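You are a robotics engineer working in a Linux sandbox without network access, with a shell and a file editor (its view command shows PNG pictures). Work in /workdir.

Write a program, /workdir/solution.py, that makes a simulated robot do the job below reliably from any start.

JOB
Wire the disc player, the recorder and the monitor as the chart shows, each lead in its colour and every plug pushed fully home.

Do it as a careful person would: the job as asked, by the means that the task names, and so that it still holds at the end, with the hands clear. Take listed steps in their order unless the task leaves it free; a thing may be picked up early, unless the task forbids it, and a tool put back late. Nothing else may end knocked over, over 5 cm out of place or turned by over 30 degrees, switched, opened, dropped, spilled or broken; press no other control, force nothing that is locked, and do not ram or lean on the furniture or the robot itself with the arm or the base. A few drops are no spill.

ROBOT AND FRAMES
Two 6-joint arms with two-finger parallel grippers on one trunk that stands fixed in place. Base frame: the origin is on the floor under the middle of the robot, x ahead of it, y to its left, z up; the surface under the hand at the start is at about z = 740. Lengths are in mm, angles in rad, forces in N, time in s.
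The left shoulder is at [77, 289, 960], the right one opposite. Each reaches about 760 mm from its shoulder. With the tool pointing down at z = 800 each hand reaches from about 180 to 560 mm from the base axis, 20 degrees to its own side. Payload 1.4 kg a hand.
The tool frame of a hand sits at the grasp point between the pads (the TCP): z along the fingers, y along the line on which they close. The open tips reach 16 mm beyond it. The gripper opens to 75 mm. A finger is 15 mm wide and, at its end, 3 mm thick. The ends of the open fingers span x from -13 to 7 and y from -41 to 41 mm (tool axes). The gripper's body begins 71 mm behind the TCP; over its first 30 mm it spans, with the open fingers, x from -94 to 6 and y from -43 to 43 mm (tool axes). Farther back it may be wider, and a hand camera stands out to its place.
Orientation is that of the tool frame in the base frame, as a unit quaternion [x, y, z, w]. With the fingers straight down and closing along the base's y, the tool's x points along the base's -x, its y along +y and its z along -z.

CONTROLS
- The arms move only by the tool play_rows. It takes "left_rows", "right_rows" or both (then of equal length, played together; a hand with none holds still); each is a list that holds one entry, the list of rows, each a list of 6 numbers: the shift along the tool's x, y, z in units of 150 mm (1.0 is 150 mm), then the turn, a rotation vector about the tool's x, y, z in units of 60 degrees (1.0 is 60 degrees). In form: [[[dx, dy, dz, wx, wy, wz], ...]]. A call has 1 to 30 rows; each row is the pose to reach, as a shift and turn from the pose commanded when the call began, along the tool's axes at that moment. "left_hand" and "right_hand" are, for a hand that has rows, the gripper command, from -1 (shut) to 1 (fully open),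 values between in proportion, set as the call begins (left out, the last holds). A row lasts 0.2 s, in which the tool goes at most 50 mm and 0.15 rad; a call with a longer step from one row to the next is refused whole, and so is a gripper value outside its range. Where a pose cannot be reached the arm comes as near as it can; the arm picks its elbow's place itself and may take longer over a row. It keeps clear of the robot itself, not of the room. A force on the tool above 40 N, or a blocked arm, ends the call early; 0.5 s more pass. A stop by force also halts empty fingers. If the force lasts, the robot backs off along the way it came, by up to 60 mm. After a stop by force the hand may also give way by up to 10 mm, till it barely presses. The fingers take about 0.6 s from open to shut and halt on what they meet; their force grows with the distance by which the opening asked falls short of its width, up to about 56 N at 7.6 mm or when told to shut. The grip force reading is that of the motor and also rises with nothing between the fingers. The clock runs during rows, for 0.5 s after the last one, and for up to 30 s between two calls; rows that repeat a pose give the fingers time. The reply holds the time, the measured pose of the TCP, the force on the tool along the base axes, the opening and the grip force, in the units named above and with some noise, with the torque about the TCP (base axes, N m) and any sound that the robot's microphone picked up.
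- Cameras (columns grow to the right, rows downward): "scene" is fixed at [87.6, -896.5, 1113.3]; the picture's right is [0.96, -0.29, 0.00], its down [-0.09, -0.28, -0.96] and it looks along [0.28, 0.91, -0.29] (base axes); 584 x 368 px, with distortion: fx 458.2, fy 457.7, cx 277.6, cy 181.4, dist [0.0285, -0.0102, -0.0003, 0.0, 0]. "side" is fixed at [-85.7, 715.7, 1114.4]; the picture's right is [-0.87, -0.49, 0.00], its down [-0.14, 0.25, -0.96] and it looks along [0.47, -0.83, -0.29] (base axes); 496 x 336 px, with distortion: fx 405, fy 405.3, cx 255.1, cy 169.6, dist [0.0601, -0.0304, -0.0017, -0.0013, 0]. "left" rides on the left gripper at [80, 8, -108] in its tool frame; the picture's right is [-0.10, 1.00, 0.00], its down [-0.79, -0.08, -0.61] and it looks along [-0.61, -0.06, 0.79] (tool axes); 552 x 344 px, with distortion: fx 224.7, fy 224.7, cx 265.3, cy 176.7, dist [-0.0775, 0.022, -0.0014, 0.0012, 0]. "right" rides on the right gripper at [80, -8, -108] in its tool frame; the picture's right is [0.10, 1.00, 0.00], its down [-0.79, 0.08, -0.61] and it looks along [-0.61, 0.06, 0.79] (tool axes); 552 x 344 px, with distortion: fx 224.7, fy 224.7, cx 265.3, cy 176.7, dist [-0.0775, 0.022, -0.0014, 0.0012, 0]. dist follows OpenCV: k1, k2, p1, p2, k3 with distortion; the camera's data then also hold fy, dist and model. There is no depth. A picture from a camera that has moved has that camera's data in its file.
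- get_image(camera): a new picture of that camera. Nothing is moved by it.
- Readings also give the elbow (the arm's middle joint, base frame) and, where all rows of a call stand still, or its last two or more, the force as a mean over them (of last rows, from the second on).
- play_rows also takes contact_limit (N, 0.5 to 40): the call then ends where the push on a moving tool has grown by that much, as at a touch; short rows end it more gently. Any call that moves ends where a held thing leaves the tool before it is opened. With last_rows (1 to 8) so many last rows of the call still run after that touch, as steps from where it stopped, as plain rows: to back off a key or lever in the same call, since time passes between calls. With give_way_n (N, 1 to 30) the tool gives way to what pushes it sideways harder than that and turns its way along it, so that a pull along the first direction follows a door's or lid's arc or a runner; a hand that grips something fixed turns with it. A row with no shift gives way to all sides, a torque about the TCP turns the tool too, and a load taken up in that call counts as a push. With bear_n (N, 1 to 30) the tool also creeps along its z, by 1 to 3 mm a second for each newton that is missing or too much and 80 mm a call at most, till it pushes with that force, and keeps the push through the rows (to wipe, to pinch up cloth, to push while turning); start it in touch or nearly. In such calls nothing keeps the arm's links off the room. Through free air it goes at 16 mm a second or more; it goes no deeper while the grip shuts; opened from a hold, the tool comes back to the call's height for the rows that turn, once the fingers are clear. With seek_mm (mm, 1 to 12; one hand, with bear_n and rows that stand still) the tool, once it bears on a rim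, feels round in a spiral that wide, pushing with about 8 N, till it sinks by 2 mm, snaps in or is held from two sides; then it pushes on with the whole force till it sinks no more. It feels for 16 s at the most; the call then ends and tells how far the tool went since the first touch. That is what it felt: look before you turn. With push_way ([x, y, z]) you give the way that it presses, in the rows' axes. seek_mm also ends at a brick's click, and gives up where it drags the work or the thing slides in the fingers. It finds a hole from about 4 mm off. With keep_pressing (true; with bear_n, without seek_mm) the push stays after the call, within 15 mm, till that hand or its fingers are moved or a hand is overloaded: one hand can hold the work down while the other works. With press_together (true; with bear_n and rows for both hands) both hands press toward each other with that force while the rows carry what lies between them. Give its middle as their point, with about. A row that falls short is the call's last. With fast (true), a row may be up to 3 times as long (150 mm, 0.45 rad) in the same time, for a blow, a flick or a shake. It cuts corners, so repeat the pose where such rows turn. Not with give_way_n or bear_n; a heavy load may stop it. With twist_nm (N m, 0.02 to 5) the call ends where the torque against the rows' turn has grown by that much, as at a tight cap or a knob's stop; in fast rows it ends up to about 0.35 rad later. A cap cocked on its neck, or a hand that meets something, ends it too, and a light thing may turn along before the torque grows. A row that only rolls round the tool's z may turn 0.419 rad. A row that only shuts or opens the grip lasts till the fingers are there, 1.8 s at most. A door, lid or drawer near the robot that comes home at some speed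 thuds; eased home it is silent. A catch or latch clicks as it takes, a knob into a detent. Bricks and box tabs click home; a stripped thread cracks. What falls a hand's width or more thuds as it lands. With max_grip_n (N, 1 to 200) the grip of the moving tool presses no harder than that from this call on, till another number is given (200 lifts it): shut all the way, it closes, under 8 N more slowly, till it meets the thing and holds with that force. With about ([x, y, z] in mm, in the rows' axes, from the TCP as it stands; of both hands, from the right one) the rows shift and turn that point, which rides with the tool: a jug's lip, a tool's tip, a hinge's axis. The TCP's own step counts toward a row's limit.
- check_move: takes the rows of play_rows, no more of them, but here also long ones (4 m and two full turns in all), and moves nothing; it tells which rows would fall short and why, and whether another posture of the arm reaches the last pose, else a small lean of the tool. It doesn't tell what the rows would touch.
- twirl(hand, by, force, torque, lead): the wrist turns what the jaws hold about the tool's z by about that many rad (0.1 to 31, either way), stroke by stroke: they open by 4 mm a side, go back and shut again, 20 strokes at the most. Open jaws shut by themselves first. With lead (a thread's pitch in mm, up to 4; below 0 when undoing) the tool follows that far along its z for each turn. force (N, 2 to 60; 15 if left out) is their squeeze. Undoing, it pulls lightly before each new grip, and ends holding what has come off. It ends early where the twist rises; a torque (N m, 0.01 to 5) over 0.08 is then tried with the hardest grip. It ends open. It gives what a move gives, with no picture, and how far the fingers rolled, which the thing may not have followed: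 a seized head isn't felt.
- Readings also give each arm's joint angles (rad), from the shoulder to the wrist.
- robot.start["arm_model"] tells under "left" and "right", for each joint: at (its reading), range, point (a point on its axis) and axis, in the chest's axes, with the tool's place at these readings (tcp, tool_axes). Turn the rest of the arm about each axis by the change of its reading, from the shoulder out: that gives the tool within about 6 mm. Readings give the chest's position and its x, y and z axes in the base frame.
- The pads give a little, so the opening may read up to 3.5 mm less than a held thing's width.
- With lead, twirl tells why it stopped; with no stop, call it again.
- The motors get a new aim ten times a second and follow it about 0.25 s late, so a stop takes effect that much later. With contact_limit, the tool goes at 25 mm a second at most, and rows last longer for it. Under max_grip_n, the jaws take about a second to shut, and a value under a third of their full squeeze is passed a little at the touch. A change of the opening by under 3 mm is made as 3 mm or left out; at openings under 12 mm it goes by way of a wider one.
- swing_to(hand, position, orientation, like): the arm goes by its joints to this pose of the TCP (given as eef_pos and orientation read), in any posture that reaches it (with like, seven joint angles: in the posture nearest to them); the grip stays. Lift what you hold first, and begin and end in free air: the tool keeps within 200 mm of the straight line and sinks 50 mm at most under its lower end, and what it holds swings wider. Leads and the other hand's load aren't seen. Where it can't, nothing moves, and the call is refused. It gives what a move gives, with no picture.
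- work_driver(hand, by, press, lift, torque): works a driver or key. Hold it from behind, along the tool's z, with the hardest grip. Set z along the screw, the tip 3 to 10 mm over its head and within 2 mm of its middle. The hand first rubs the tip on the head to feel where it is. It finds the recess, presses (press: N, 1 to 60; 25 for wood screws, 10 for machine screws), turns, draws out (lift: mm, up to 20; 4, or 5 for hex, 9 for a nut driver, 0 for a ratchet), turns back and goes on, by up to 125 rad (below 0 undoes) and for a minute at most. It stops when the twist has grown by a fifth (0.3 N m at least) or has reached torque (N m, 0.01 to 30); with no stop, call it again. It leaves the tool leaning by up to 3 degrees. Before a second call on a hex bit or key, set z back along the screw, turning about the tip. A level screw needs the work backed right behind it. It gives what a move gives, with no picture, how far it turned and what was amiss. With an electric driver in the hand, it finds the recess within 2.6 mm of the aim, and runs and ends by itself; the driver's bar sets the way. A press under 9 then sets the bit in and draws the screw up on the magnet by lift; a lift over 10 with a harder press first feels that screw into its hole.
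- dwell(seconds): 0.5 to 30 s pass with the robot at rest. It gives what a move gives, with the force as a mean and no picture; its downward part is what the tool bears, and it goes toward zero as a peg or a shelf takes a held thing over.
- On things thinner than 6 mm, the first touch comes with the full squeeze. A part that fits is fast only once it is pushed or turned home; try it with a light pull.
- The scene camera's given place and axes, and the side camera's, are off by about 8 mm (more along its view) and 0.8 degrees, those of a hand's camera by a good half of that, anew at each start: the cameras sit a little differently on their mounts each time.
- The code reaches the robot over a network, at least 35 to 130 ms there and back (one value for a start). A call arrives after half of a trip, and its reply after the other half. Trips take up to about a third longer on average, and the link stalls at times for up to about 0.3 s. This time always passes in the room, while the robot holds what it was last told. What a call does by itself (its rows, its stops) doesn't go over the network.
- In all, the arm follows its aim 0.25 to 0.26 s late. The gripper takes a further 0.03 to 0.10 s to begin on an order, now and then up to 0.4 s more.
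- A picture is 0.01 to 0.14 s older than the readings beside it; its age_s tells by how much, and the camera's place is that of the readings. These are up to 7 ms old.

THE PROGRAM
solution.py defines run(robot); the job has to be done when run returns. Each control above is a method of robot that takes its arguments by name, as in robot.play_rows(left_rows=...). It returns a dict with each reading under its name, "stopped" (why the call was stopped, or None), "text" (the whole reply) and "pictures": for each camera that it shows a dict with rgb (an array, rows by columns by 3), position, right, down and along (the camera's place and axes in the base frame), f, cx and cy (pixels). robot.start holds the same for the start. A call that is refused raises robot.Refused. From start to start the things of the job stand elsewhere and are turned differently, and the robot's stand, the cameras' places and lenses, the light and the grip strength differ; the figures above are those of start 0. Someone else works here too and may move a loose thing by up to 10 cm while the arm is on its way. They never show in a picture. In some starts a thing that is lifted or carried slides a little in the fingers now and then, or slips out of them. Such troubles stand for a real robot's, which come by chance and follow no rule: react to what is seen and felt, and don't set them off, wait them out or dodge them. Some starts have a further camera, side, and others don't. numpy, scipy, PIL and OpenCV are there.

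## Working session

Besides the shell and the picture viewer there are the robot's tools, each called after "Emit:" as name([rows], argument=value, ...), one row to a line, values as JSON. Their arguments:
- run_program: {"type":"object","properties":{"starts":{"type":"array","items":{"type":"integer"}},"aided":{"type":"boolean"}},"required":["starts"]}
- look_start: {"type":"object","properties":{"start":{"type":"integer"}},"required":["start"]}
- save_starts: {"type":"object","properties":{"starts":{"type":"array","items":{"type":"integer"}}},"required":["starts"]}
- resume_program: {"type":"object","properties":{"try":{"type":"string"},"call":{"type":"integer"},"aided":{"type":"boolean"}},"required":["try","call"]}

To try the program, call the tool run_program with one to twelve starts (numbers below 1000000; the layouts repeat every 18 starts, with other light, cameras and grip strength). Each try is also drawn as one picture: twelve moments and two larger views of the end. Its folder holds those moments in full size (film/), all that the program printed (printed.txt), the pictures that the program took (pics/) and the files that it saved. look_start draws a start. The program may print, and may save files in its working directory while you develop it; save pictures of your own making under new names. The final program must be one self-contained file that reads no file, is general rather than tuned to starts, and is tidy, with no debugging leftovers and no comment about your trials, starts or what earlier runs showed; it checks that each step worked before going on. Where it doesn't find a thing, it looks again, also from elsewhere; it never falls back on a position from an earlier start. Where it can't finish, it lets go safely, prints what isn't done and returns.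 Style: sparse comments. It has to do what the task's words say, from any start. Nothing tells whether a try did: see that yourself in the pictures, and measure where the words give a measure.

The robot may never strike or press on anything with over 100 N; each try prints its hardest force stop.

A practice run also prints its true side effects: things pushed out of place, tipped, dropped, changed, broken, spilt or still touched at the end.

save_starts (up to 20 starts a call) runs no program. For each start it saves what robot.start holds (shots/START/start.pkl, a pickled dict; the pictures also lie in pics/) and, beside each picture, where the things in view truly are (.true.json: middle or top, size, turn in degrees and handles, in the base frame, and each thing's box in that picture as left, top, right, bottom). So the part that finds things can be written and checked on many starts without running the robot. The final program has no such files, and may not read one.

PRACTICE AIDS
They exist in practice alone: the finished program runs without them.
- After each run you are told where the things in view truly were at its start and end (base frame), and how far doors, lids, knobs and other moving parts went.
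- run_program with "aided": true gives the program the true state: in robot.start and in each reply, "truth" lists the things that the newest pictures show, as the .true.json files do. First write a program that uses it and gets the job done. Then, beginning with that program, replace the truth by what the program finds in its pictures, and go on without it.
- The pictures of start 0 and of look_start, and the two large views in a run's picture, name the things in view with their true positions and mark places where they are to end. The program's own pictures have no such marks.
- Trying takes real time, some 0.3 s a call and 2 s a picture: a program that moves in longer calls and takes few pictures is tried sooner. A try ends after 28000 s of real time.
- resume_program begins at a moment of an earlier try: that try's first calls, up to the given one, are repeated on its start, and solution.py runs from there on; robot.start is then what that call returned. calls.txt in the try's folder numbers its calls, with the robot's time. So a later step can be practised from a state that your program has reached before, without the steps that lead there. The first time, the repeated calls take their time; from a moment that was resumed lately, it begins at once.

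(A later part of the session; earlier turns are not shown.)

```bash
cd /workdir/w; cat plugs.py
```

```text
from core import *

# ---------------------------------------------------------------- the plugs

RADIUS, HALF_BODY = 6.5, 13.
TIP = {'yellow': 31., 'white': 31., 'red': 31., 'black': 27.}
COLOURS = ('yellow', 'white', 'red', 'black')


class Plug:
    def __init__(self, colour, centre, yaw=0., worth=0.):
        self.colour, self.centre, self.yaw, self.worth = colour, centre, (yaw + np.pi) % (2 * np.pi) - np.pi, worth
        self.view, self.cable = None, []

    def become(self, other):
        self.centre, self.yaw, self.view = other.centre, other.yaw, other.view
        self.cable = trace(self)

    def points(self, along, left=0., up=0.):
        return (self.centre + np.multiply.outer(along, ahead(self.yaw))
                + np.multiply.outer(left, ahead(self.yaw + np.pi / 2)) + np.multiply.outer(up, UP))


def strength(rgb, colour):
    """A channel in which a plug of this colour stands out."""
    r, g, b = np.moveaxis(rgb, -1, 0)
    return {'yellow': (r + g) / 2 - b, 'red': r - (g + b) / 2, 'white': np.minimum(r, b), 'black': -np.maximum(r, b)}[colour]


def rays(view):
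    h, w = view.free.shape
    px = np.stack(np.meshgrid(np.arange(w), np.arange(h)), -1).reshape(-1, 1, 2).astype(np.float32)
    K = np.array([[view.f[0], 0, view.c[0]], [0, view.f[1], view.c[1]], [0, 0, 1]])
    xy = cv2.undistortPoints(px, K, view.dist).reshape(h, w, 2)
    return np.dstack([xy, np.ones((h, w))]) @ view.R.T


def colour_maps(view):
    """How much each pixel looks like each colour of lead, judged against the blue of the table."""
    log = np.log(cv2.GaussianBlur(view.rgb, (0, 0), .7) + 8)
    warm = log[..., 0] - log[..., 2]
    below = (rays(view)[..., 2] < -.3) & (view.free > 0)
    if below.sum() < 500:
        below = view.free > 0
    blue = below & (warm < np.percentile(warm[below], 15) + .12)
    weight = cv2.blur(blue.astype(np.float32), (91, 91))[..., None]
    table = (cv2.blur(log * blue[..., None], (91, 91)) + .02 * np.median(log[blue], 0)) / (weight + .02)
    r, g, b = np.moveaxis(log - table, -1, 0)

    def above(x, level, soft):
        return np.clip((x - level) / soft + .5, 0, 1).astype(np.float32)

    return {'yellow': above(g - b, .65, .4) * above(g, -.8, .3) * above(g - r, -.75, .2),
            'red': above(r - g, .62, .4),
            'white': above(r - b, .3, .15) * above(b, -.45, .2) * above(r, .12, .25) * above(b - g, -.5, .2),
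            'black': above(r - b, .1, .2) * above(-b, .68, .3) * above(-r, .2, .2),
            'table': above(b - r, -.3, .15) * above(b, -.9, .3) * above(-r, -.45, .2)}


def plug_outline(eye, centre, axis):
    """Points on the outline of a plug's body and sleeve, and the outward direction at each."""
    sight = unit(centre - eye)
    n = unit(np.cross(axis, sight))
    m = np.cross(n, axis)
    m *= -np.sign((m @ sight) * (axis @ sight) + 1e-9)
    spots = []
    for side in (n, -n):
        spots += [(axis * s + side * RADIUS, side) for s in (-10, -6, -2, 2, 6, 10)]
        for angle in (.15, .45, .75):
            out = m * np.cos(angle) + side * np.sin(angle)
            spots.append((axis * HALF_BODY + out * RADIUS, out + axis * .5))
        for angle in (.9, 1.1):
            out = -m * np.cos(angle) + side * np.sin(angle)
            spots.append((-axis * HALF_BODY + out * RADIUS, out - axis * .5))
        spots += [(axis * s + side * (3 + (s + 25) * .11), side) for s in (-24, -22)]
    X, out = map(np.array, zip(*spots))
    return centre + X, out


def fit_plug(view, colour, centre, yaw):
    """Fit a lying plug to its outline. Gives its centre, its heading and the share of the outline that fits."""
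    def outline(x):
        return plug_outline(view.p, centre + [x[0], x[1], 0], ahead(yaw + x[2]))

    channel = cv2.GaussianBlur(strength(view.rgb, colour), (0, 0), .6)
    x, spread = np.zeros(3), np.array([5, 5, .2])
    for reach in (3., 2., 1.2):
        X, out = outline(x)
        p = view.pixels(X)
        normal = unit(view.pixels(X + out) - p)
        scale = view.f[0] / ((centre - view.p) @ view.R[:, 2])
        s = np.arange(-1, 1.01, .04) * (max(reach * scale, 1.5) + 1)
        at = (p[:, None] + normal[:, None] * s[:, None]).astype(np.float32)
        line = cv2.remap(channel, at, None, cv2.INTER_LINEAR)
        k = max(int(round(1 / (s[1] - s[0]))), 1)
        drop = line[:, :-2 * k] - line[:, 2 * k:]
        best = drop.argmax(1)
        top = np.maximum(drop - .7 * drop.max(1, keepdims=True), 0) * (abs(np.arange(drop.shape[1]) - best[:, None]) <= 2 * k) + 1e-9
        edge = p + normal * (top @ s[k:-k] / top.sum(1))[:, None]
        seen = cv2.remap(view.free, at[:, 25:26], None, cv2.INTER_LINEAR)[:, 0] > .5
        weight = np.clip(drop.max(1) / max(.6 * np.median(drop.max(1)), 8), 0, 1) * seen

        def misfit(x):
            r = ((view.pixels(outline(x)[0]) - edge) * normal).sum(1) * weight
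            c = max(.3 * reach * scale, .5)
            return np.r_[np.sign(r) * c * np.sqrt(np.log1p((r / c) ** 2)) / .4, x / spread]

        fit = least_squares(misfit, x + 1e-3, method='lm', x_scale=spread, max_nfev=60)
        x = fit.x
    r = abs(fit.fun[:len(weight)]) * .4
    good = (weight > .5) & (r < weight * max(.7 * scale, .6))
    return centre + [x[0], x[1], 0], yaw + x[2], good.sum() / max(seen.sum(), .7 * len(seen))


def lying_plugs(view, world, colours, near=None, reach=450., heading=None):
    """The plugs on the table, within reach of a point and roughly of one heading if these are given."""
    maps, z, found = view.maps, world.table + RADIUS, []
    c = view.p if near is None else near
    X = np.stack(np.broadcast_arrays(*np.meshgrid(c[0] + np.arange(-reach, reach, 1.5),
                                                  c[1] + np.arange(-reach, reach, 1.5)), z), -1)
    room = (world.clearance(X) > 6) & (np.linalg.norm(X - view.p, axis=-1) < 2.4 * (view.p[2] - z))
    inner = np.array([(s, t) for s in (-11, -5, 0, 5, 10) for t in (-4, 0, 4)] + [(-17, 0), (-21, 0), (-25, 0), (-29, 0)] * 2)
    outer = np.array([(s, t) for s in (-8, 0, 8) for t in (-10, 10)] + [(-30, -7), (-30, 7), (27, 0), (30, 0), (33, 0), (36, 0)])
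    ring = np.array([ahead(a) * r for a in np.arange(0, 6.2, .3) for r in (22, 32)])
    flanks = np.array([[(s, side * t) for s in range(-20, 21, 5) for t in range(14, 40, 4)] for side in (-1, 1)])
    shifts = np.array([(s, t) for s in (-9, -6, -3, 0, 3, 6, 9) for t in (-2, 0, 2)])
    yaws = np.radians(np.arange(-180, 180, 7.5)) if heading is None else heading + np.radians(np.arange(-35, 36, 5))
    A = np.array([[ahead(y), ahead(y + np.pi / 2)] for y in yaws])
    for colour in colours:
        seen = maps[colour] * view.free
        crossed = np.maximum(seen, .6 * view.free * np.max([maps[other] for other in COLOURS], 0))
        mass = cv2.GaussianBlur(view.sample(X, seen)[0] * room, (0, 0), 3.5)
        peaks = np.argwhere((mass == cv2.dilate(mass, np.ones((5, 5)))) & (mass > .45))
        tries = []
        for j, i in sorted(peaks, key=lambda k: -mass[tuple(k)])[:40]:
            table, free = view.sample(X[j, i] + ring[None], maps['table'])
            if (table * free).sum() < .4 * free.sum():
                continue
            centres = X[j, i] + shifts @ A
            inside, outside = (view.sample((centres[:, :, None] + (k @ A)[:, None]).reshape(-1, len(k), 3), m)[0].mean(1)
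                               for k, m in ((inner, crossed), (outer, seen)))
            k = (inside - outside).argmax()
            centre = centres.reshape(-1, 3)[k]
            beside = centre + flanks @ A[k // len(shifts)]
            table = view.sample(beside, np.maximum(maps['table'], 1 - view.free))[0]
            if np.maximum(table, world.clearance(beside) < 6).mean(1).min() > .25:
                tries.append(((inside - outside)[k], centre, yaws[k // len(shifts)]))
        kept = []
        for score, centre, yaw in sorted(tries, key=lambda t: -t[0]):
            if score < .55 or any(np.linalg.norm(centre - k.centre) < 12 for k in kept):
                continue
            *fitted, quality = fit_plug(view, colour, centre, yaw)
            if quality > .5:
                centre, yaw = fitted
            if all(np.linalg.norm(centre - k.centre) > 11 for k in kept):
                steep = (view.p[2] - z) / np.linalg.norm(centre - view.p)
                kept.append(Plug(colour, centre, yaw, quality * score ** 3 * steep))
                kept[-1].view = view
        found += kept
    return found


def merged(plugs):
    """One entry for each plug from several pictures, the best seen first."""
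    out = []
    for plug in sorted(plugs, key=lambda p: -p.worth):
        same = [p for p in out if p.colour == plug.colour and np.linalg.norm(p.centre - plug.centre) < 20]
        if same:
            same[0].worth += plug.worth
        else:
            out.append(plug)
    return sorted(out, key=lambda p: -p.worth)


def pairings(plugs, count):
    """The ways to take so many pairs from the plugs."""
    if count == 0:
        yield []
    for i, j in itertools.combinations(range(len(plugs) * bool(count)), 2):
        for rest in pairings(plugs[i + 1:j] + plugs[j + 1:], count - 1):
            yield [[plugs[i], plugs[j]]] + rest


def unlike_ends(a, b):
    """How little two plugs look like the ends of one lead that lies in a U."""
    return (min(abs(np.linalg.norm(a.centre - b.centre) - 80) / 40, 3) + .5 * (1 - np.cos(a.yaw - b.yaw))
            + 4 / (1 + 5 * a.worth) + 4 / (1 + 5 * b.worth))


def fouling(plug, views, colours):
    """The area of other cables that all the near views show where the fingertips will grip."""
    along, left = (k.reshape(1, -1) for k in np.meshgrid(np.arange(-11., 12), np.r_[-16:-7, 8:17]))
    X = plug.points(along, left, np.array([[-4.5], [0], [4]]))
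    seen = [np.max([view.sample(X, view.maps[colour] * view.free)[0] * (abs(left) > 11 * (colour == plug.colour))
                    for colour in colours], 0) for view in views]
    return (np.min(seen, 0) > .5).sum(1).max()


def trace(plug):
    """The cable behind a lying plug, as places to grip 5 mm apart."""
    if plug.view is None:
        return []
    ridge = cv2.morphologyEx(strength(plug.view.rgb, plug.colour), cv2.MORPH_TOPHAT, np.ones((11, 11))) * plug.view.free
    level = max(plug.view.sample(plug.points(np.arange(-32., -23)[None], np.arange(-3., 4)[:, None]), ridge)[0].max(0).mean(), 10)
    ridge = np.clip((ridge / level - .2) / .55, 0, 1)
    spot, yaw, found = plug.points(-26.), plug.yaw, []
    bends = np.linspace(-.45, .45, 19)
    for _ in range(30):
        yaws = yaw + bends[:, None, None] + bends[::3, None] * np.arange(5) * .6
        arcs = spot - 5 * np.cumsum(np.stack([np.cos(yaws), np.sin(yaws), 0 * yaws], -1), -2)
        seen = plug.view.sample(arcs.reshape(-1, 5, 3) - UP * 4, ridge)[0].reshape(yaws.shape)
        score = (seen @ [.3, .25, .2, .15, .1]).max(1) - .5 * bends ** 2
        if score.max() < .35:
            break
        yaw += bends[score.argmax()]
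        spot = spot - 5 * ahead(yaw)
        found.append(Plug(plug.colour, spot, yaw))
    return found


def crowding(plug, points):
    """From 0 to 1: how surely one of the points lies where the fingertips would grip."""
    along, left = (abs((points - plug.centre) @ ahead(plug.yaw + a)) for a in (0, np.pi / 2))
    return np.clip((20 - np.maximum(along + 5, left).min(initial=99)) / 5, 0, 1)


def within(loop, point):
    """From 0 to 1: how surely the point lies within the loop."""
    return np.clip(.5 + cv2.pointPolygonTest(loop[:, :2].astype(np.float32), point[:2].tolist(), True) / 50, 0, 1)


def trail(plug, spot, shift):
    """Where a spot on the cable and its plug come to lie when the spot is drawn along the table."""
    first = rod = plug.centre - spot.centre
    for _ in range(10):
        rod = unit(rod - shift / 10) * np.linalg.norm(first)
    swing = np.arctan2(np.cross(first, rod)[2], first @ rod)
    return (Plug(plug.colour, spot.centre + shift, spot.yaw + swing),
            Plug(plug.colour, spot.centre + shift + rod, plug.yaw + swing))


def free_shifts(view, world, plug, obstacles):
    """Ways from the plug to where shut fingers come down clear of cables and these points, the best first."""
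    steps = np.arange(-60, 61, 2.)
    along, across = np.meshgrid(steps, steps)
    shifts = along[..., None] * ahead(plug.yaw) + across[..., None] * ahead(plug.yaw + np.pi / 2)
    busy = np.zeros(along.shape)
    for height in np.arange(8, 46, 3):
        X = plug.centre + shifts + UP * height
        behind = view.p + (X - view.p) * (view.p[2] - plug.centre[2]) / (view.p[2] - X[..., 2:])
        s, t = ((behind - plug.centre) @ ahead(plug.yaw + a) for a in (0, np.pi / 2))
        table, free = view.sample(X, view.maps['table'])
        own = (abs(t) < 10 + .2 * np.maximum(-s - 25, 0)) & (s < 37)
        busy = np.maximum(busy, (1 - table) * (free > .99) * ~own * (world.clearance(behind) > 8))
    busy = busy > .65
    for point in obstacles:
        busy |= np.linalg.norm((plug.centre + shifts - point)[..., :2], axis=-1) < 5
    gap = 2 * np.minimum(cv2.distanceTransform(np.uint8(~busy), cv2.DIST_L2, 3), 50)
    cost = (np.hypot(along, across) + .3 * along + 12 * np.maximum(12 - gap, 0)
            + 5 * np.maximum(min(world.clearance(plug.centre), 40) - world.clearance(plug.centre + shifts), 0))
    return shifts.reshape(-1, 3)[cost.ravel().argsort()]


def tip_error(view, mount, tip, axis):
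    """How far the tip of a held plug lies from where it is believed, across the line of sight; None if unclear."""
    sight = unit(tip - mount[0])
    up = unit(axis - sight * (axis @ sight))
    s = np.arange(-14, 12, .25)
    X = tip + s[:, None, None] * up + np.linspace(-3, 3, 7)[:, None] * np.cross(up, sight)
    table = cv2.remap(view.maps['table'], view.pixels(X, mount).astype(np.float32), None, cv2.INTER_LINEAR).mean(1)
    edges = np.array([table[k:k + 10].mean() - table[k - 16:k].mean() for k in range(16, len(s) - 10)])
    return (s[edges.argmax() + 16], up) if edges.max() > .55 else None
```

```bash
cd /workdir/w; sed -n 1,330p job.py
```

```text
from plugs import *
from scipy.optimize import linear_sum_assignment

# ---------------------------------------------------------------- the job

CHART = [('red', (0, 'RIGHT OUT'), (1, 'RIGHT IN')),
         ('white', (1, 'AUDIO OUT'), (2, 'AUDIO IN')),
         ('white', (0, 'LEFT OUT'), (1, 'LEFT IN')),
         ('yellow', (0, 'VIDEO OUT'), (1, 'VIDEO IN')),
         ('black', (1, 'ANT OUT'), (2, 'ANT IN')),
         ('yellow', (1, 'VIDEO OUT'), (2, 'VIDEO IN'))]
CABLE = 325.
PITCH = np.radians(28)
OPEN = 24.
GIVE = .33  # mm a newton by which the arm bends beyond its readings
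STANDS = (10.5, 11.5, 14.)  # the push that each device takes without sliding, N
GRIP = np.array([.85, 0, 11.45])  # a held plug's centre in the tool frame
AXIS = tool_axes(0, PITCH)[0]
GRIPS = [(0, PITCH), (0, 0), (np.pi, PITCH), (np.pi, 0)]  # the hand's heading from the plug's, and its pitch


class Failed(Exception):
    pass


class Tangled(Failed):
    """The plug cannot be taken from where it lies."""


class Lead:
    def __init__(self, colour, *sockets):
        self.colour, self.sockets = colour, sockets
        self.open = list(sockets)
        self.plugs, self.misses = [], []


class Job:
    def __init__(self, robot):
        self.robot, self.world = robot, World()
        self.arms = [Arm(robot, side) for side in ('left', 'right')]
        self.leads = [Lead(*link) for link in CHART]
        for arm, other in zip(self.arms, self.arms[::-1]):
            view = View(robot.start['pictures'][arm.side])
            arm.mount, _ = fit_mount([(view, arm.width)], arm.told_mount(view, *arm.home))
            arm.other = other

    def note(self, *words):
        pass

    # ------------------------------------------------------------ seeing and moving

    def look(self, arm, **options):
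        view = View(self.robot.get_image(camera=arm.side)['pictures'][arm.side])
        p, R = arm.told_mount(view, *arm.chain(arm.q)[:2])
        R = view.R @ R.T
        arm.arrive(arm.solve(view.p - R @ p, R, arm.q))
        view.free = finger_mask(view, arm.mount, arm.width)
        self.world.observe(arm, view, **options)
        view.maps = colour_maps(view)
        return view

    def joints(self, arm, p, R, q=None):
        return arm.solve(p, R, arm.q if q is None else q, lambda q: self.world.tool(arm, q))

    def move(self, arm, poses, opening=None, step=36., **options):
        """Go straight through the true poses, slowing down at the end."""
        poses = [self.world.tool(arm)] + poses
        turns = [turn_of(a[1].T @ b[1]) for a, b in zip(poses, poses[1:])]
        ends = np.cumsum([0] + [max(np.linalg.norm(b[0] - a[0]), 330 * np.linalg.norm(w), 1e-3)
                                for a, b, w in zip(poses, poses[1:], turns)])
        path, q, s = [], arm.q, 0.
        while s < ends[-1]:
            k = np.searchsorted(ends, s, 'right') - 1
            s = min(s + np.clip(.65 * (ends[-1] - s), 2.5, step), ends[k + 1])
            t = (s - ends[k]) / (ends[k + 1] - ends[k])
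            q = self.joints(arm, poses[k][0] + t * (poses[k + 1][0] - poses[k][0]), poses[k][1] @ turn(turns[k] * t), q)
            path.append(q)
        return arm.follow(path, int(step < 10), opening, **options)

    def route(self, arm, p, R, height):
        """Poses that lead up, across in front of the devices, and down to the pose."""
        if arm.other.sign * (self.world.tool(arm.other)[0][1] - p[1]) < 330:
            self.park(arm.other)
        p0, R0 = self.world.tool(arm)
        p, z = np.array(p, float), self.world.table + height
        a, b = p0 + UP * max(z - p0[2], 0), p + UP * max(z - p[2], 0)
        start, end = (np.array([np.arctan2(-M[0, 1], M[1, 1]), np.arcsin(-M[2, 0])]) for M in (R0, R))
        poses = [(a, R0)]
        n = int(max(np.linalg.norm(b - a) / 40, abs(end - start).max() / .5)) + 1
        for t in np.arange(1, n) / n:
            spot, (yaw, pitch) = a + (b - a) * t, start + (end - start) * t
            if all(self.world.known):
                room = 60 + 50 * (1 - pitch / PITCH)
                spot[0] -= max(room - self.world.clearance(spot + np.outer([-45, 0, 45], [0, 1, 0])).min(), 0)
            poses.append((spot, tool_axes(yaw, pitch)))
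        return poses + [(b, R), (p, R)]

    def travel(self, arm, p, R, opening=None, height=110.):
        self.move(arm, self.route(arm, p, R, height), opening, rest=2)

    def park(self, arm):
        if abs(self.world.tool(arm)[0] - [290, 400 * arm.sign, 930]).max() > 40:
            self.travel(arm, [290, 400 * arm.sign, 930], tool_axes(0, 0), 0)

    def scan(self, x, y):
        """A picture from above of the table about this point."""
        arm, spot = self.arms[int(y < 0)], np.array([x - 60, np.clip(y, -480, 480), 920])
        spot[0] -= max(115 - self.world.clearance(spot + np.outer([-60, 0, 60], [0, 1, 0])).min(), 0)
        spot[0] = np.clip(spot[0], 300, 420)
        self.travel(arm, spot, tool_axes(0, 0), 0)
        return self.look(arm, doubt=1.5)

    # ------------------------------------------------------------ finding the devices and the leads

    def survey(self):
        """Find the three panels, and with them the errors of both arms."""
        for back, aside, up in ((0, 0, 0), (-30, 70, -20), (20, -60, 20)):
            for arm in self.arms:
                for (x, y, z), yaw, pitch, opening in (((320, 40, 870), 0, 25, 75), ((330, 230, 860), 10, 25, 0),
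                                                       ((310, 400, 900), 0, 12, 75)):
                    self.travel(arm, [x - back, (y + aside) * arm.sign, z + up],
                                tool_axes(*np.radians([yaw * arm.sign, pitch])), opening)
                    self.look(arm, search=True)
            if all(self.world.known) and all(map(self.world.calibrated, self.arms)):
                return
        raise Failed('a device was not found')

    def find_leads(self):
        found = []
        for x, ys in ((0, (-400, -250, -90, 90, 250, 400)), (480, (330, 170, 10, -170, -330))):
            for y in ys:
                found += lying_plugs(self.scan(x, y), self.world, COLOURS)
            found = merged(found)
            if all(sum(p.colour == c and p.worth > .5 for p in found) >= 2 * sum(c == link[0] for link in CHART)
                   for c in COLOURS):
                break
        self.note('found', found)
        for colour in COLOURS:
            leads = sorted((lead for lead in self.leads if lead.colour == colour), key=lambda lead: lead.sockets[0][0])
            plugs = [p for p in found if p.colour == colour][:6]
            plugs += [Plug(colour, self.front_of(lead)) for lead in leads for _ in lead.sockets]
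            pairs = min(pairings(plugs, len(leads)), key=lambda pairs: sum(unlike_ends(*pair) for pair in pairs))
            for lead, pair in zip(leads, sorted(pairs, key=lambda pair: -max(pair, key=lambda p: p.worth).centre[1])):
                lead.plugs = pair
                for plug in pair:
                    plug.cable = trace(plug)

    def front_of(self, lead):
        middle = np.mean([self.world.socket(*socket)[0] for socket in lead.sockets], 0)
        return np.array([middle[0] - 130, middle[1], self.world.table + RADIUS])

    def loop(self, lead):
        """Roughly where the lead hangs once both its plugs are in."""
        (a, way_a), (b, way_b) = (self.world.socket(*socket) for socket in lead.sockets)
        legs = [spot - np.outer((0, 10, 20, 30), way) for spot, way in ((a, way_a), (b, way_b))]
        a, b, t = a - 40 * way_a, b - 40 * way_b, np.linspace(0, 1, 50)[:, None]
        for k in range(20, 260, 4):
            X = (1 - t) ** 2 * (a * (1 + 2 * t) - 3 * t * k * way_a) + t ** 2 * (b * (3 - 2 * t) - 3 * (1 - t) * k * way_b)
            if np.linalg.norm(np.diff(X, axis=0), axis=1).sum() > CABLE:
                break
        return np.vstack([legs[0], X, legs[1][::-1]])

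    def loops(self):
        return [self.loop(lead) for lead in self.leads if not lead.open]

    def points(self, leads):
        """Where these leads hang or lie."""
        return np.vstack([np.empty((0, 3))] + [self.loop(lead) for lead in leads if not lead.open]
                         + [spot.centre for lead in leads for plug in lead.plugs for spot in plug.cable]
                         + [plug.points(np.arange(-20, 30, 10)) for lead in leads for plug in lead.plugs])

    def others(self, lead):
        return self.points([other for other in self.leads if other is not lead])

    def next_lead(self, leads):
        """The lead to begin with, so that no plug has a cable beside or over it when its turn comes."""
        def harm(a, b):
            gaps = np.array([np.linalg.norm((loops[a] - p.centre)[:, :2], axis=1).min() for p in b.plugs])
            middle, way = np.mean([p.centre for p in a.plugs], 0), unit(sum(ahead(p.yaw) for p in a.plugs))
            on_top = any(-170 < (p.centre - middle) @ way < 0 and abs((p.centre - middle) @ np.cross(UP, way)) < 48
                         for p in b.plugs)
            under = np.array([within(loops[a], p.centre) for p in sorted(b.plugs, key=lambda p: -p.centre[1])])
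            spanned = np.array([within(loops[a], spot) for spot in loops[b][[2, -3]]])
            wraps = len(under) == 2 and abs(under - (spanned > .5)).sum() * (.7 * under.max() - .4 * under.min())
            return (np.clip((34 - gaps) / 16, 0, 1).sum() + .4 * on_top + wraps
                    + 1.5 * sum(crowding(p, self.points([b])) for p in a.plugs))

        loops = {lead: self.loop(lead) for lead in leads}
        cost = {(a, b): harm(a, b) for a, b in itertools.permutations(leads, 2)}
        order = min(itertools.permutations(leads),
                    key=lambda order: round(sum(cost[pair] for pair in itertools.combinations(order, 2)), 1))
        self.note('order', [(l.colour, l.sockets[0][0]) for l in order], sum(cost[pair] for pair in itertools.combinations(order, 2)))
        return order[0]

    def assign(self, lead, colour, found):
        """Update the loose plugs of a colour from those found. Tells whether all of this lead's are among them."""
        old = [(other, p) for other in self.leads if other.colour == colour for p in other.plugs]
        cost = np.array([[70. if other is lead else 120.] * (len(found) + len(old)) for other, _ in old], ndmin=2)
        for (i, (other, was)), (j, now) in itertools.product(enumerate(old), enumerate(found)):
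            gap = np.linalg.norm(was.centre - now.centre)
            cost[i, j] = (min(.2 * gap, 35) if other is lead else gap) + 20 / (1 + 2 * now.worth)
            cost[i, j] += sum(max(np.linalg.norm(now.centre - s) - CABLE - 30, 0) for s in self.fixed(other))
        picks = linear_sum_assignment(cost)[1]
        if any(other is lead and j >= len(found) for (other, _), j in zip(old, picks)):
            return False
        for (_, plug), j in zip(old, picks):
            if j < len(found):
                plug.become(found[j])
        return True

    def fixed(self, lead):
        return [self.world.socket(*socket)[0] for socket in lead.sockets if socket not in lead.open]

    def refind(self, lead):
        """Look again for the lead's loose plugs, and note where the others lie now."""
        x, y = np.mean([p.centre for p in lead.plugs], 0)[:2]
        for spot in self.fixed(lead):
            y = np.clip(y, spot[1] - 150, spot[1] + 150)
        colours = [colour for colour in COLOURS if any(other.plugs for other in self.leads if other.colour == colour)]
        found = []
        for dx, dy, least in ((0, 0, .3), (60, 100, .3), (60, -100, .3), (-60, 240, .2), (-60, -240, .12)):
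            found = merged(found + lying_plugs(self.scan(x + dx, y + dy), self.world, colours))
            self.note('refind', [p for p in found if p.colour == lead.colour])
            if self.assign(lead, lead.colour, [p for p in found if p.colour == lead.colour and p.worth > least]):
                for colour in colours:
                    if colour != lead.colour:
                        self.assign(None, colour, [p for p in found if p.colour == colour and p.worth > .3])
                return
        raise Failed('a %s plug was not found' % lead.colour)

    # ------------------------------------------------------------ taking and carrying a plug

    def grasp_pose(self, plug, grip, lift=0., shift=0.):
        R = tool_axes(plug.yaw + grip[0], grip[1])
        return np.r_[plug.centre[:2], self.world.table + RADIUS + lift] + shift - R @ GRIP, R

    def clear(self, p, R):
        """Whether the hand stays off the devices, and the open fingers off the plugs that are in."""
        X = p + HAND @ R.T
        if (self.world.clearance(X) < np.where(X[:, 2] > self.world.table + 92, -20, 8)).any():
            return False
        sockets = [self.world.socket(*s) for lead in self.leads for s in lead.sockets if s not in lead.open]
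        x, y, z = ((np.reshape([spot - way * s for spot, way in sockets for s in (5, 15, 25, 35)], (-1, 3)) - p) @ R).T
        front, thick = np.interp(-z, -FINGER_FRONT[:, 2], FINGER_FRONT[:, 0]), np.interp(-z, *(FINGER_BACK * [0, 1, -1]).T[:0:-1])
        return not ((front - 4 < x) & (x < 14) & (abs(y) < OPEN / 2 + thick + 3) & (z < 15)).any()

    def reach(self, arm, p, R):
        return arm.reaches(p, R, lambda q: self.world.tool(arm, q)) - .07

    def can_grip(self, arm, spot, grip, spare=0.):
        pose = self.grasp_pose(spot, grip)
        return self.clear(*pose) and self.reach(arm, *pose) > -spare

    def locate(self, arm, plug, reach):
        """Correct the plug's place from a near picture. Gives the picture, and how far off the plug was."""
        view = self.look(arm)
        seen = lying_plugs(view, self.world, [plug.colour], plug.centre, reach, plug.yaw)
        self.note('seen', seen)
        best = max(seen, key=lambda p: p.worth - .15 * (np.linalg.norm(p.centre - plug.centre) > 8), default=None)
        if best is None or best.worth < .1 + .15 * (np.linalg.norm(best.centre - plug.centre) > 8):
            return view, None
        gap = np.linalg.norm(best.centre - plug.centre)
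        plug.centre, plug.yaw = best.centre, best.yaw
        return view, gap

    def reach_for(self, arm, lead, plug, grip):
        """Bring the open fingers just above the plug, with other cables swept aside."""
        self.travel(arm, *self.grasp_pose(plug, grip, 60), 0)
        above, gap = self.locate(arm, plug, 25)
        if gap is None or not self.can_grip(arm, plug, grip, .05):
            raise Failed('a %s plug had moved' % plug.colour)
        loops = np.vstack([np.empty((0, 3))] + self.loops())
        shift = next(shift for shift in free_shifts(above, self.world, plug, loops[self.world.clearance(loops) < 75])
                     if all(self.clear(*self.grasp_pose(plug, grip, 16, shift * t)) for t in (.3, .6, 1)))
        self.note('shift', shift)
        self.move(arm, [self.grasp_pose(plug, grip, lift, shift) for lift in (52, 16)])
        if np.linalg.norm(shift) > 3:
            self.move(arm, [self.grasp_pose(plug, grip, 16)], step=8, learn=False)
        if np.linalg.norm(self.world.tool(arm)[0] - self.grasp_pose(plug, grip, 16)[0]) > 10:
            raise Tangled('a cable hung over a %s plug' % plug.colour)
        arm.send([arm.order] * 2, OPEN)
        near, gap = self.locate(arm, plug, 18)
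        if gap and gap > 8:
            raise Failed('a %s plug had moved' % plug.colour)
        # Deep shadow looks like black cable, so black counts only where that lead is known to pass.
        black = self.points([other for other in self.leads if other.colour == 'black' != plug.colour])
        colours = COLOURS[:3 + (np.linalg.norm((black - plug.centre)[:, :2], axis=1).min(initial=99) < 25)]
        area = fouling(plug, (above, near), colours)
        self.note('fouling', area)
        if area > 25 + 15 * len(lead.misses):
            raise Tangled('a cable lay beside a %s plug' % plug.colour)

    def pinch(self, arm, spot, grip, least, most):
        """Grip with the fingertips on the table. Gives the spot in the tool frame."""
        self.move(arm, [self.grasp_pose(spot, grip, lift) for lift in (11, -2.5)], step=6, learn=False)
        p, R = self.world.tool(arm)
        arm.send([arm.q] * 4, 0)
        self.note('held', (spot.centre - p) @ R, arm.width)
        if not least < arm.width < most:
            raise Failed('a %s lead was missed' % spot.colour)
        return (spot.centre - p) @ R

    def haul(self, arm, poses, stage=50., **options):
        """Take what is held through the poses in short stages, so that a cable that has caught is not pulled on."""
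        part, width = [], arm.width
        for pose in poses:
            part.append(pose)
            if pose is poses[-1] or np.linalg.norm(pose[0] - self.world.tool(arm)[0]) > stage:
                self.move(arm, part, rest=1 + (pose is poses[-1]), **options)
                part = []
                if arm.width < .6 * width:
                    raise Failed('a lead slipped out')
                if np.linalg.norm(self.world.tool(arm)[0] - pose[0]) > 16:
                    raise Tangled('a cable caught')

    def carry(self, arm, p, R):
        self.haul(arm, self.route(arm, p, R, 85.))

    def put_down(self, arm, plug, grip):
        self.travel(arm, *self.grasp_pose(plug, grip, 10), height=85.)
        self.move(arm, [self.grasp_pose(plug, grip, -1)], step=5, learn=False)

    def let_go(self, arm):
        arm.send([arm.q] * 3, OPEN)
        p, R = self.world.tool(arm)
        self.move(arm, [(p + UP * 20 - R @ AXIS * 3, R), (p + UP * 45 - R @ AXIS * 25, R)])

    # ------------------------------------------------------------ plugging in

    def socket_pose(self, socket, tip, depth, lift=0., nod=0.):
```

```bash
cd /workdir/w; sed -n 331,620p job.py; cat dev.py merge.py stub.py ed.py show.py
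```

```text
        """The pose that sets the pin's tip so deep in the socket."""
        spot, way = self.world.socket(*socket)
        R = tool_axes(self.world.place(socket[0])[2], PITCH - nod)
        return spot + way * depth + UP * lift - R @ tip, R

    def offset(self, arm, socket, tip):
        """The pin's tip from the socket: depth, left, up."""
        (p, R), (spot, way) = self.world.tool(arm), self.world.socket(*socket)
        return np.array([way, np.cross(UP, way), UP]) @ (p + R @ tip - spot)

    def sight_panel(self, arm, d, **options):
        """A picture that is sure to show where panel d stands."""
        view = self.look(arm, **options)
        return sum(mark[0] == d for mark in view.marks) >= 2 or self.world.recover(arm, view, d)

    def check_grip(self, arm, socket, colour, tip):
        """Carry the plug before its socket, dip it against the table's blue and see where its tip is."""
        self.carry(arm, *self.socket_pose(socket, tip, -75, 25, PITCH - .1))
        seen = tip_error(self.look(arm), arm.mount, tip, AXIS)
        self.note('tip', seen and seen[0])
        if seen is None:
            return tip
        error = seen[0] - (1.5 if colour == 'black' else -.5)
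        if abs(error) > 5:
            raise Failed('a %s plug sat askew in the fingers' % colour)
        rise = error * (.25 if error > 0 else .7)  # a tip that shows high has mostly slid ahead
        normal = tool_axes(0, PITCH)[2]
        return tip + normal * rise + AXIS * (error - rise * (seen[1] @ normal)) / (seen[1] @ AXIS)

    def line_up(self, arm, socket, tip):
        """Bring the pin just before the socket, guided by the panel's print."""
        self.move(arm, [self.socket_pose(socket, tip, -32, 15), self.socket_pose(socket, tip, -25)], step=25)
        if not self.sight_panel(arm, socket[0]):
            self.move(arm, [self.socket_pose(socket, tip, -90, 35)], rest=2)
            if not self.sight_panel(arm, socket[0]):
                raise Failed('the %s was lost from sight' % PANELS[socket[0]].name.lower())
            self.move(arm, [self.socket_pose(socket, tip, -32, 15), self.socket_pose(socket, tip, -25)], step=25)
            self.look(arm)
        self.move(arm, [self.socket_pose(socket, tip, -11)], step=8)
        self.look(arm)
        self.note('offset', self.offset(arm, socket, tip))
        for again in range(4):
            self.move(arm, [self.socket_pose(socket, tip, depth) for depth in [-17, -11] * bool(again) + [-4]], step=8)
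            miss = np.linalg.norm(self.offset(arm, socket, tip)[1:])
            self.note('  last', self.offset(arm, socket, tip))
            if miss < 2:
                return
        if miss > 6:
            raise Tangled('a cable caught')

    def press(self, arm, socket, tip, force, depth=None, down=0., nod=0.):
        """Push along the socket with this force, and down, which keeps the device from sliding."""
        depth = self.offset(arm, socket, tip)[0] - GIVE * force if depth is None else depth
        q = self.joints(arm, *self.socket_pose(socket, tip, depth + np.copysign(4, force), nod=nod))
        way = np.sign(self.joints(arm, *self.socket_pose(socket, tip, depth + np.copysign(14, force), nod=nod), q) - q)
        push = self.world.socket(*socket)[1] * force - UP * down
        load = arm.jacobian(q, tip - AXIS * 5)[:3].T @ push / 1000 / STIFFNESS
        done = arm.send([q + arm.lead(q, way) + load] * 2)
        felt = self.offset(arm, socket, tip) - [GIVE * force * done, 0, 0]
        self.note('push', force, down, felt, 'SNAP' * arm.snapped)
        return felt, done

    def relax(self, arm):
        arm.send([(arm.q + arm.order) / 2, arm.q, arm.q])

    def caught(self, arm, socket, tip):
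        """Whether the socket holds the pin against a sideways move."""
        self.relax(arm)
        (p, R), way = self.world.tool(arm), self.world.socket(*socket)[1]
        before = self.offset(arm, socket, tip)[1]
        self.move(arm, [(p - way * 1.5 + np.cross(UP, way) * 8, R)], step=4, learn=False)
        self.note('sideways', self.offset(arm, socket, tip)[1] - before)
        return self.offset(arm, socket, tip)[1] - before < 5

    def enter(self, arm, socket, tip):
        """Set the pin into the socket's mouth. Gives how deep it sits, or None if it met the panel."""
        self.move(arm, [self.socket_pose(socket, tip, 2)], step=5, learn=False)
        for force in (3, 6, 9):
            felt, _ = self.press(arm, socket, tip, force)
        if arm.snapped or (felt[0] > 4.5 and abs(felt[1:]).max() < 4) or self.caught(arm, socket, tip):
            return felt[0]

    def seat(self, arm, socket, tip, depth):
        """Push harder and harder till the plug snaps home, at other tilts if it jams."""
        stands = STANDS[socket[0]]
        for nod in (.01, .08, -.05):
            for force in range(12, 30, 2):
                felt, done = self.press(arm, socket, tip, force, depth, 1.15 * max(force - stands, 0), nod)
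                slid = felt[0] > depth + 11
                if arm.snapped or slid or felt[2] < -6 or not done:
                    break
            self.relax(arm)
            self.world.loosen(socket[0], 3 + 5 * slid)
            if arm.snapped or felt[2] < -6:
                break
            stands -= 3 * slid
            self.sight_panel(arm, socket[0], doubt=2)
            depth = self.offset(arm, socket, tip)[0] + 1
        return arm.snapped

    def draw_out(self, arm, socket, tip):
        """Pull lightly. Tells whether the plug came free."""
        depth = self.offset(arm, socket, tip)[0]
        for force in (-3, -7, -11):
            self.press(arm, socket, tip, force, depth, max(-force - 7, 0))
            if self.offset(arm, socket, tip)[0] < -5:
                return True
        self.relax(arm)
        return self.offset(arm, socket, tip)[0] < 0

    def plug_in(self, arm, socket, colour, centre):
        for lift in (0, 2, -2.5, 4.5):
            tip = self.check_grip(arm, socket, colour, centre + AXIS * TIP[colour]) - tool_axes(0, PITCH)[2] * lift
            self.line_up(arm, socket, tip)
            arm.snapped = False
            depth = self.enter(arm, socket, tip)
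            if depth is not None and (self.seat(arm, socket, tip, depth) or not self.draw_out(arm, socket, tip)):
                self.note('RESULT', socket, 'heard' if arm.snapped else 'SILENT', 'stall %.1f' % depth, 'end', self.offset(arm, socket, tip))
                return
            self.move(arm, [self.socket_pose(socket, tip, -30)], step=15)
        raise Failed('a %s plug would not go in' % colour)

    # ------------------------------------------------------------ the whole

    def trouble(self, lead, spot, others):
        """The cost of gripping here, from what lies near and what has failed here before."""
        return 450 * crowding(spot, others) + 800 * sum(np.linalg.norm(spot.centre - at) < 14 for at in lead.misses)

    def inserting_arms(self, socket):
        return [arm for arm in self.arms if self.reach(arm, *self.socket_pose(socket, GRIP + AXIS * 31, 12)) > 0]

    def holds(self, spot):
        """The arms and grips that can take hold here."""
        arms = sorted(self.arms, key=lambda arm: -arm.sign * spot.centre[1])
        return [(arm, grip) for arm in arms for grip in GRIPS if self.can_grip(arm, spot, grip)]

    def relay(self, lead, plug, socket):
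        """The best way to lay a plug anew: the spot to grip, the arm, the grip, the spot's new place and the plug's."""
        loops, arms = self.loops(), self.inserting_arms(socket)
        others = np.vstack([self.others(lead)] + [p.points(np.arange(-40, 30, 10)) for p in lead.plugs if p is not plug]
                           + [spot - np.outer(range(0, 100, 10), ahead(0)) for spot in self.fixed(lead)])
        moves = []
        for spot in [plug] + plug.cable[3:22:2]:
            if spot is plug:
                ends = [[Plug(plug.colour, self.front_of(lead) + [dx, dy, 0], np.copysign(yaw, plug.yaw))] * 2
                        for dx, dy, yaw in itertools.product((30, 0, -30), range(-300, 301, 30), (0, .7, 1.4))]
            else:
                ends = [trail(plug, spot, -length * ahead(spot.yaw + bend))
                        for length in (45, 80, 115) for bend in np.arange(-3, 4) * .45]
            holds, cost = self.holds(spot), self.trouble(lead, spot, others) + 2 * np.linalg.norm(spot.centre - plug.centre)
            for place, result in ends * bool(holds):
                extra = (np.linalg.norm(place.centre - spot.centre) * .6 + self.trouble(lead, result, others)
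                         - 4 * np.linalg.norm((others - result.centre)[:, :2], axis=1).min(initial=40)
                         + sum(10 * max(np.linalg.norm(p.centre - s) - 220, 0) for s in self.fixed(lead) for p in (place, result))
                         + sum(400 * (within(loop, spot.centre) - within(loop, place.centre)) ** 2
                               + 150 * within(loop, result.centre) for loop in loops))
                moves.append((cost + extra, spot, holds, place, result))
        best = np.inf, None
        for cost, spot, holds, place, result in sorted(moves, key=lambda move: move[0]):
            if cost > best[0]:
                break
            hold = next((hold for hold in holds if self.can_grip(hold[0], place, hold[1])), None)
            if hold and self.clear(*self.grasp_pose(place, hold[1], shift=(spot.centre - place.centre) / 2)):
                if not any(self.can_grip(arm, result, GRIPS[0]) for arm in arms):
                    cost += 350 if self.clear(*self.grasp_pose(result, GRIPS[0])) else 900
                best = min(best, (cost, (spot, *hold, place, result)), key=lambda b: b[0])
        return best[1]

    def choose(self, lead):
        """The lead's next step, as a method and its arguments."""
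        others, options = self.others(lead), []
        for plug, socket in itertools.product(lead.plugs, lead.open):
            cost, spot = 0., self.world.socket(*socket)[0]
            for mate in (p for p in lead.plugs if p is not plug):
                side = 1 if socket == lead.sockets[0] else -1
                beyond = side * (spot[1] - mate.centre[1])
                cost += np.linalg.norm(mate.centre - spot) + 900 * (side * (plug.centre[1] - mate.centre[1]) < 0)
                cost += 600 * (beyond < 45) + 400 * (abs(beyond) < 45 and self.world.clearance(mate.centre) < 100)
            options.append((cost + 1500, plug, socket, None))
            for arm in self.inserting_arms(socket):
                if self.can_grip(arm, plug, GRIPS[0]):
                    options.append((cost + self.trouble(lead, plug, others) - .05 * arm.sign * spot[1], plug, socket, arm))
        for _, plug, socket, arm in sorted(options, key=lambda option: option[0]):
            if arm:
                return self.connect, plug, plug, arm, GRIPS[0], socket
            relay = self.relay(lead, plug, socket)
            if relay:
                return self.lay_anew, plug, *relay
        raise Failed('a %s plug lies out of reach' % lead.colour)

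    def take(self, lead, plug, arm, grip):
        """Lift a plug off the table. Gives its centre in the tool frame."""
        self.reach_for(arm, lead, plug, grip)
        centre = self.pinch(arm, plug, grip, 8, 13)
        p, R = self.world.tool(arm)
        self.haul(arm, [(p + UP * 25 - ahead(plug.yaw) * 12, R)])
        return centre

    def connect(self, lead, plug, spot, arm, grip, socket):
        centre = self.take(lead, spot, arm, grip)
        self.plug_in(arm, socket, lead.colour, GRIP + AXIS * (AXIS @ (centre - GRIP)))
        lead.open.remove(socket)
        lead.plugs.remove(plug)

    def lay_anew(self, lead, plug, spot, arm, grip, place, result):
        """Carry the plug to a better place, or draw it there by its cable, keeping low so as to tie no knot."""
        if spot is plug:
            self.take(lead, plug, arm, grip)
            self.carry(arm, *self.grasp_pose(place, grip, 40))
            self.put_down(arm, place, grip)
        else:
            self.travel(arm, *self.grasp_pose(spot, grip, 16), 0)
            arm.send([arm.order] * 2, OPEN)
            self.pinch(arm, spot, grip, .5, 5)
            shift = place.centre - spot.centre
            self.haul(arm, [self.grasp_pose(trail(plug, spot, shift * t)[0], grip, lift)
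                            for t, lift in ((.1, 7), (.4, 7), (.7, 7), (1, 2))], 20., step=12, learn=False)
        plug.centre = result.centre

    def attempt(self, lead, step, plug, spot, arm, grip, *goal):
        try:
            step(lead, plug, spot, arm, grip, *goal)
        except (Failed, self.robot.Refused) as why:
            print('Trying again:', why)
            self.note('FAILED', why)
            lead.misses += [spot.centre] * (1 + isinstance(why, Tangled))
            if 8 < arm.width < 20 and self.world.tool(arm)[0][2] > self.world.table + 30:
                self.put_down(arm, spot, grip)
            for d in range(3):
                self.world.loosen(d, 3)
        self.let_go(arm)

    def wire(self, lead):
        for _ in range(8):
            if lead.open:
                self.refind(lead)
                choice = self.choose(lead)
                self.note('next', choice[0].__name__, choice[1], choice[2] is not choice[1] and choice[2], choice[3].side, np.degrees(choice[4]), choice[5:])
                self.attempt(lead, *choice)

    def inspect(self):
        """Reopen any socket that is seen to be empty."""
        for y in (-280, -120, 40, 200, 360):
            empty = [mark[:2] for mark in self.scan(0, y).marks if mark[2] == 0 and mark[4] > .82]
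            self.note('empty', empty)
            for lead in self.leads:
                for d, label in lead.sockets:
                    if (d, PANELS[d].sockets[label][0]) in empty and (d, label) not in lead.open:
                        lead.open.append((d, label))
                        lead.plugs.append(Plug(lead.colour, self.front_of(lead)))

    def work(self):
        self.survey()
        self.find_leads()
        for _ in range(3):
            waiting = [lead for lead in self.leads if lead.open]
            while waiting:
                lead = self.next_lead(waiting)
                waiting.remove(lead)
                try:
                    self.wire(lead)
                except Failed as why:
                    print('Put off:', why)
                    self.note('PUT OFF', why)
            self.inspect()
            if not any(lead.open for lead in self.leads):
                break

    def finish(self):
        for lead in self.leads:
            for d, label in lead.open:
                print('Not done: no %s plug in %s of the %s' % (lead.colour, label, PANELS[d].name.lower()))
        for arm in self.arms:
            self.park(arm)


def run(robot):
    job = Job(robot)
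    try:
        job.work()
    except (Failed, robot.Refused) as why:
        print('Stopped:', why)
    finally:
        job.finish()
import sys,time,pickle,traceback,builtins
sys.path.insert(0,'/workdir/w')
import job
from job import *
np.set_printoptions(precision=1,suppress=True,linewidth=200)
rad=np.radians
Plug.__repr__=lambda p:'<%s %.0f %.0f %.0f° w%.2f>'%(p.colour,p.centre[0],p.centre[1],np.degrees(p.yaw),p.worth)
_dbg=[]
def dbg(*a):
    if not _dbg: _dbg.append(open('dbg.txt','w'))
    _dbg[0].write(' '.join(str(x) for x in a)+'\n');_dbg[0].flush()
class Counted:
    def __init__(s,r,n=0): s.r=r;s.n=n;s.start=r.start;s.Refused=r.Refused;s.truth=None;s.moves=[]
    def __getattr__(s,k):
        f=getattr(s.r,k)
        def g(**kw):
            s.n+=1;r=f(**kw)
            if k=='get_image': s.last=r
            extra=[l for l in r.get('text','').split('\n') if ('out of reach' in l or not l.startswith(('left','right','time','chest','stops so far'))) and k!='get_image']
            if extra or r.get('stopped'): dbg('   TEXT',s.n,r.get('stopped'),extra)
            return r
        return g
class Dev(Job):
    def __init__(s,robot):
        s.log=[];s.moves=[];s.t0=time.time();Job.__init__(s,Counted(robot))
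    def note(s,*w): dbg('[%d #%d]'%(s.robot.n,len(s.log)-1),*w)
    def look(s,a,**kw):
        w=s.world;b=w.camera(a,a.q);v=Job.look(s,a,**kw);r=s.robot.last;f=sys._getframe(1).f_code.co_name
        pic=dict(r['pictures'][a.side]);pic['rgb']=cv2.imencode('.png',pic['rgb'])[1]
        jump=v.p+140*v.R[:,2]-b[0]-140*b[1][:,2]
        s.log.append(dict(side=a.side,tag=f,pic=pic,q=a.q,order=a.order,play=a.play,width=a.width,pose=(v.p,v.R),mount=a.mount,x=w.x.copy(),truth=r.get('truth'),tool=w.tool(a),n=s.robot.n,marks=len(v.marks),jump=jump,lead=getattr(s,'now',None)))
        if np.linalg.norm(jump)>8 or len(v.marks)<3: s.note('   look',f,a.side,len(v.marks),'jump',jump)
        return v
    def move(s,a,poses,*x,**kw):
        q0=a.q;ok=Job.move(s,a,poses,*x,**kw);p,R=s.world.tool(a)
        s.moves.append(dict(side=a.side,q0=q0,q=a.q,order=a.order,target=s.joints(a,*poses[-1]),lag=a.lag.copy(),err=p-poses[-1][0],kw=kw,tag=sys._getframe(1).f_code.co_name,slack=a.slack(a.q)))
        if np.linalg.norm(p-poses[-1][0])>7: s.note('   move',a.side,poses[-1][0],'err',p-poses[-1][0])
        return ok
    def wire(s,lead):
        if not lead.open: return
        s.now=lead.colour;s.snap('lead%d'%s.leads.index(lead));s.note('==== lead',lead.colour,lead.sockets,'t %.0f'%(time.time()-s.t0));return Job.wire(s,lead)
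    def refind(s,lead):
        s.cur=lead;s.snap('p%d'%s.robot.n);return Job.refind(s,lead)
    def snap(s,name):
        dbg('SNAP',name,'call',s.robot.n)
        for a in s.arms: a.robot=None
        for l in s.leads:
            for p in l.plugs: p.view=None
        pickle.dump({**{k:v for k,v in s.__dict__.items() if k not in('robot','log','moves')},'n':s.robot.n},open('snap_%s.pkl'%name,'wb'))
        for a in s.arms: a.robot=s.robot
    def save(s):
        pickle.dump(s.log,open('log.pkl','wb'));pickle.dump(s.moves,open('moves.pkl','wb'));dbg('END t %.0f calls %d'%(time.time()-s.t0,s.robot.n))
def resume(robot,run,name,cls=Dev):
    st=pickle.load(open('/workdir/runs/%s/snap_%s.pkl'%(run,name),'rb'))
    c=cls.__new__(cls);c.__dict__.update(st);c.robot=Counted(robot,st['n']);c.log=[];c.moves=[];c.t0=time.time()
    for a in c.arms: a.robot=c.robot
    return c
import re
parts=[open('/workdir/w/%s.py'%n).read() for n in ('core','plugs','job')]
parts[1]=parts[1].replace('from core import *\n\n','')
parts[2]=parts[2].replace('from plugs import *\n','').replace('from scipy.optimize import linear_sum_assignment\n\n','')
parts[0]=parts[0].replace('import least_squares','import least_squares, linear_sum_assignment')
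s='\n\n'.join(parts)
s=s.replace('    def note(self, *words):\n        pass\n\n','')
s=re.sub(r'^ *self\.note\(.*\n','',s,flags=re.M)
compile(s,'solution.py','exec')
open('/workdir/w/merged.py','w').write(s)
print(len(s.split('\n')),'lines')
import sys; sys.path.insert(0,'/workdir/w')
from dev import *
def run(robot):
    c=Dev(robot)
    try: c.work()
    except Failed as why: print('Stopped',why)
    finally:
        c.finish(); c.save()
def sub(s,a,b):
    assert s.count(a)==1,(s.count(a),a)
    return s.replace(a,b)
def between(s,a,b,new):
    i=s.index(a);j=s.index(b,i);return s[:i]+new+s[j:]
import sys;sys.path.insert(0,'/workdir/w')
from dev import *
from mont import mont
import glob
def load(run):
    L=pickle.load(open(sorted(glob.glob('/workdir/runs/%s*/log.pkl'%run),key=len)[0],'rb'))
    for l in L:
        if l['pic']['rgb'].ndim<3: l['pic']['rgb']=cv2.imdecode(l['pic']['rgb'],1)
    return L
def view_of(l):
    v=View(l['pic']);v.p,v.R=l['pose'];v.free=finger_mask(v,l['mount'],l['width']);v.maps=colour_maps(v);return v
def world_of(l):
    w=World();w.x=l['x'].copy();w.known=[True]*3;return w
NEAR=(156,90,416,290)
def show(run,sel,cols=3,crop=None,scale=1,out='/workdir/w/a.png',gain=1.2):
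    L=load(run);ims=[]
    for i,l in enumerate(L):
        if not (sel(i,l) if callable(sel) else i in sel): continue
        im=l['pic']['rgb'][::-1,::-1,::-1]
        if crop: im=im[crop[1]:crop[3],crop[0]:crop[2]]
        im=cv2.resize(np.clip(im*gain,0,255).astype(np.uint8),None,fx=scale,fy=scale,interpolation=cv2.INTER_CUBIC)
        cv2.putText(im,'%d %s %s'%(i,l['side'][0],l['tag']),(4,16),0,.55,(0,255,0),1);ims.append(im)
    mont(ims,cols,out)
```

```bash
cd /workdir; python3 w/merge.py && cp w/merged.py solution.py && ls runs | tail -8; nproc; free -g
```

```text
1445 lines
026_start0
027_start0
028_start0
028_start1
028_start2
028_start4
028_start5
028_start6
2
               total        used        free      shared  buff/cache   available
Mem:               3           0           3           0           0           3
Swap:              0           0           0
```

Emit:
run_program(starts=[7])

```text
start 7: the program ran to its end; ended at 987 s after 673 calls; force stops 0; side effects: none; picture: runs/029_start7/film.png
truly, at the start (base frame, mm): yellow lead middle [327.0, 330.0, 744.0]; yellow plug middle [373.0, 422.0, 746.0], turned -52.0 degrees; yellow plug middle [444.0, 368.0, 746.0], turned -58.0 degrees; white lead middle [260.0, 124.0, 744.0]; white plug middle [371.0, 123.0, 746.0], turned -111.0 degrees; white plug middle [337.0, 49.0, 747.0], turned -111.0 degrees; red lead middle [326.0, 287.0, 744.0]; red plug middle [437.0, 274.0, 747.0], turned -118.0 degrees; red plug middle [401.0, 202.0, 746.0], turned -118.0 degrees; black lead middle [327.0, 77.0, 743.0]; black plug middle [432.0, 60.0, 746.0], turned -121.0 degrees; black plug middle [392.0, -8.0, 746.0], turned -121.0 degrees; yellow lead middle [265.0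, -322.0, 743.0]; yellow plug middle [356.0, -255.0, 746.0], turned -74.0 degrees; yellow plug middle [377.0, -332.0, 746.0], turned -74.0 degrees; white lead middle [268.0, -198.0, 743.0]
truly, at the end (base frame, mm): yellow lead middle [412.0, 250.0, 771.0]; yellow plug middle [497.0, 342.0, 784.0], turned -84.0 degrees; yellow plug middle [486.0, 170.0, 785.0], turned -90.0 degrees; white lead middle [415.0, 189.0, 765.0]; white plug middle [498.0, 302.0, 785.0], turned -85.0 degrees; white plug middle [486.0, 130.0, 785.0], turned -90.0 degrees; red lead middle [404.0, 177.0, 761.0]; red plug middle [503.0, 262.0, 785.0], turned -86.0 degrees; red plug middle [486.0, 90.0, 785.0], turned -90.0 degrees; black lead middle [390.0, -169.0, 767.0]; black plug middle [484.0, -125.0, 785.0], turned -90.0 degrees; black plug middle [489.0, -224.0, 785.0], turned -105.0 degrees; yellow lead middle [394.0, -144.0, 771.0]; yellow plug middle [486.0, -40.0, 785.0], turned -89.0 degrees; yellow plug middle [480.0, -265.0, 785.0], turned -105.0 degrees; white lead middle [395.0, -182.0, 767.0]
Trying again: a black plug would not go in
Trying again: a black plug would not go in
```

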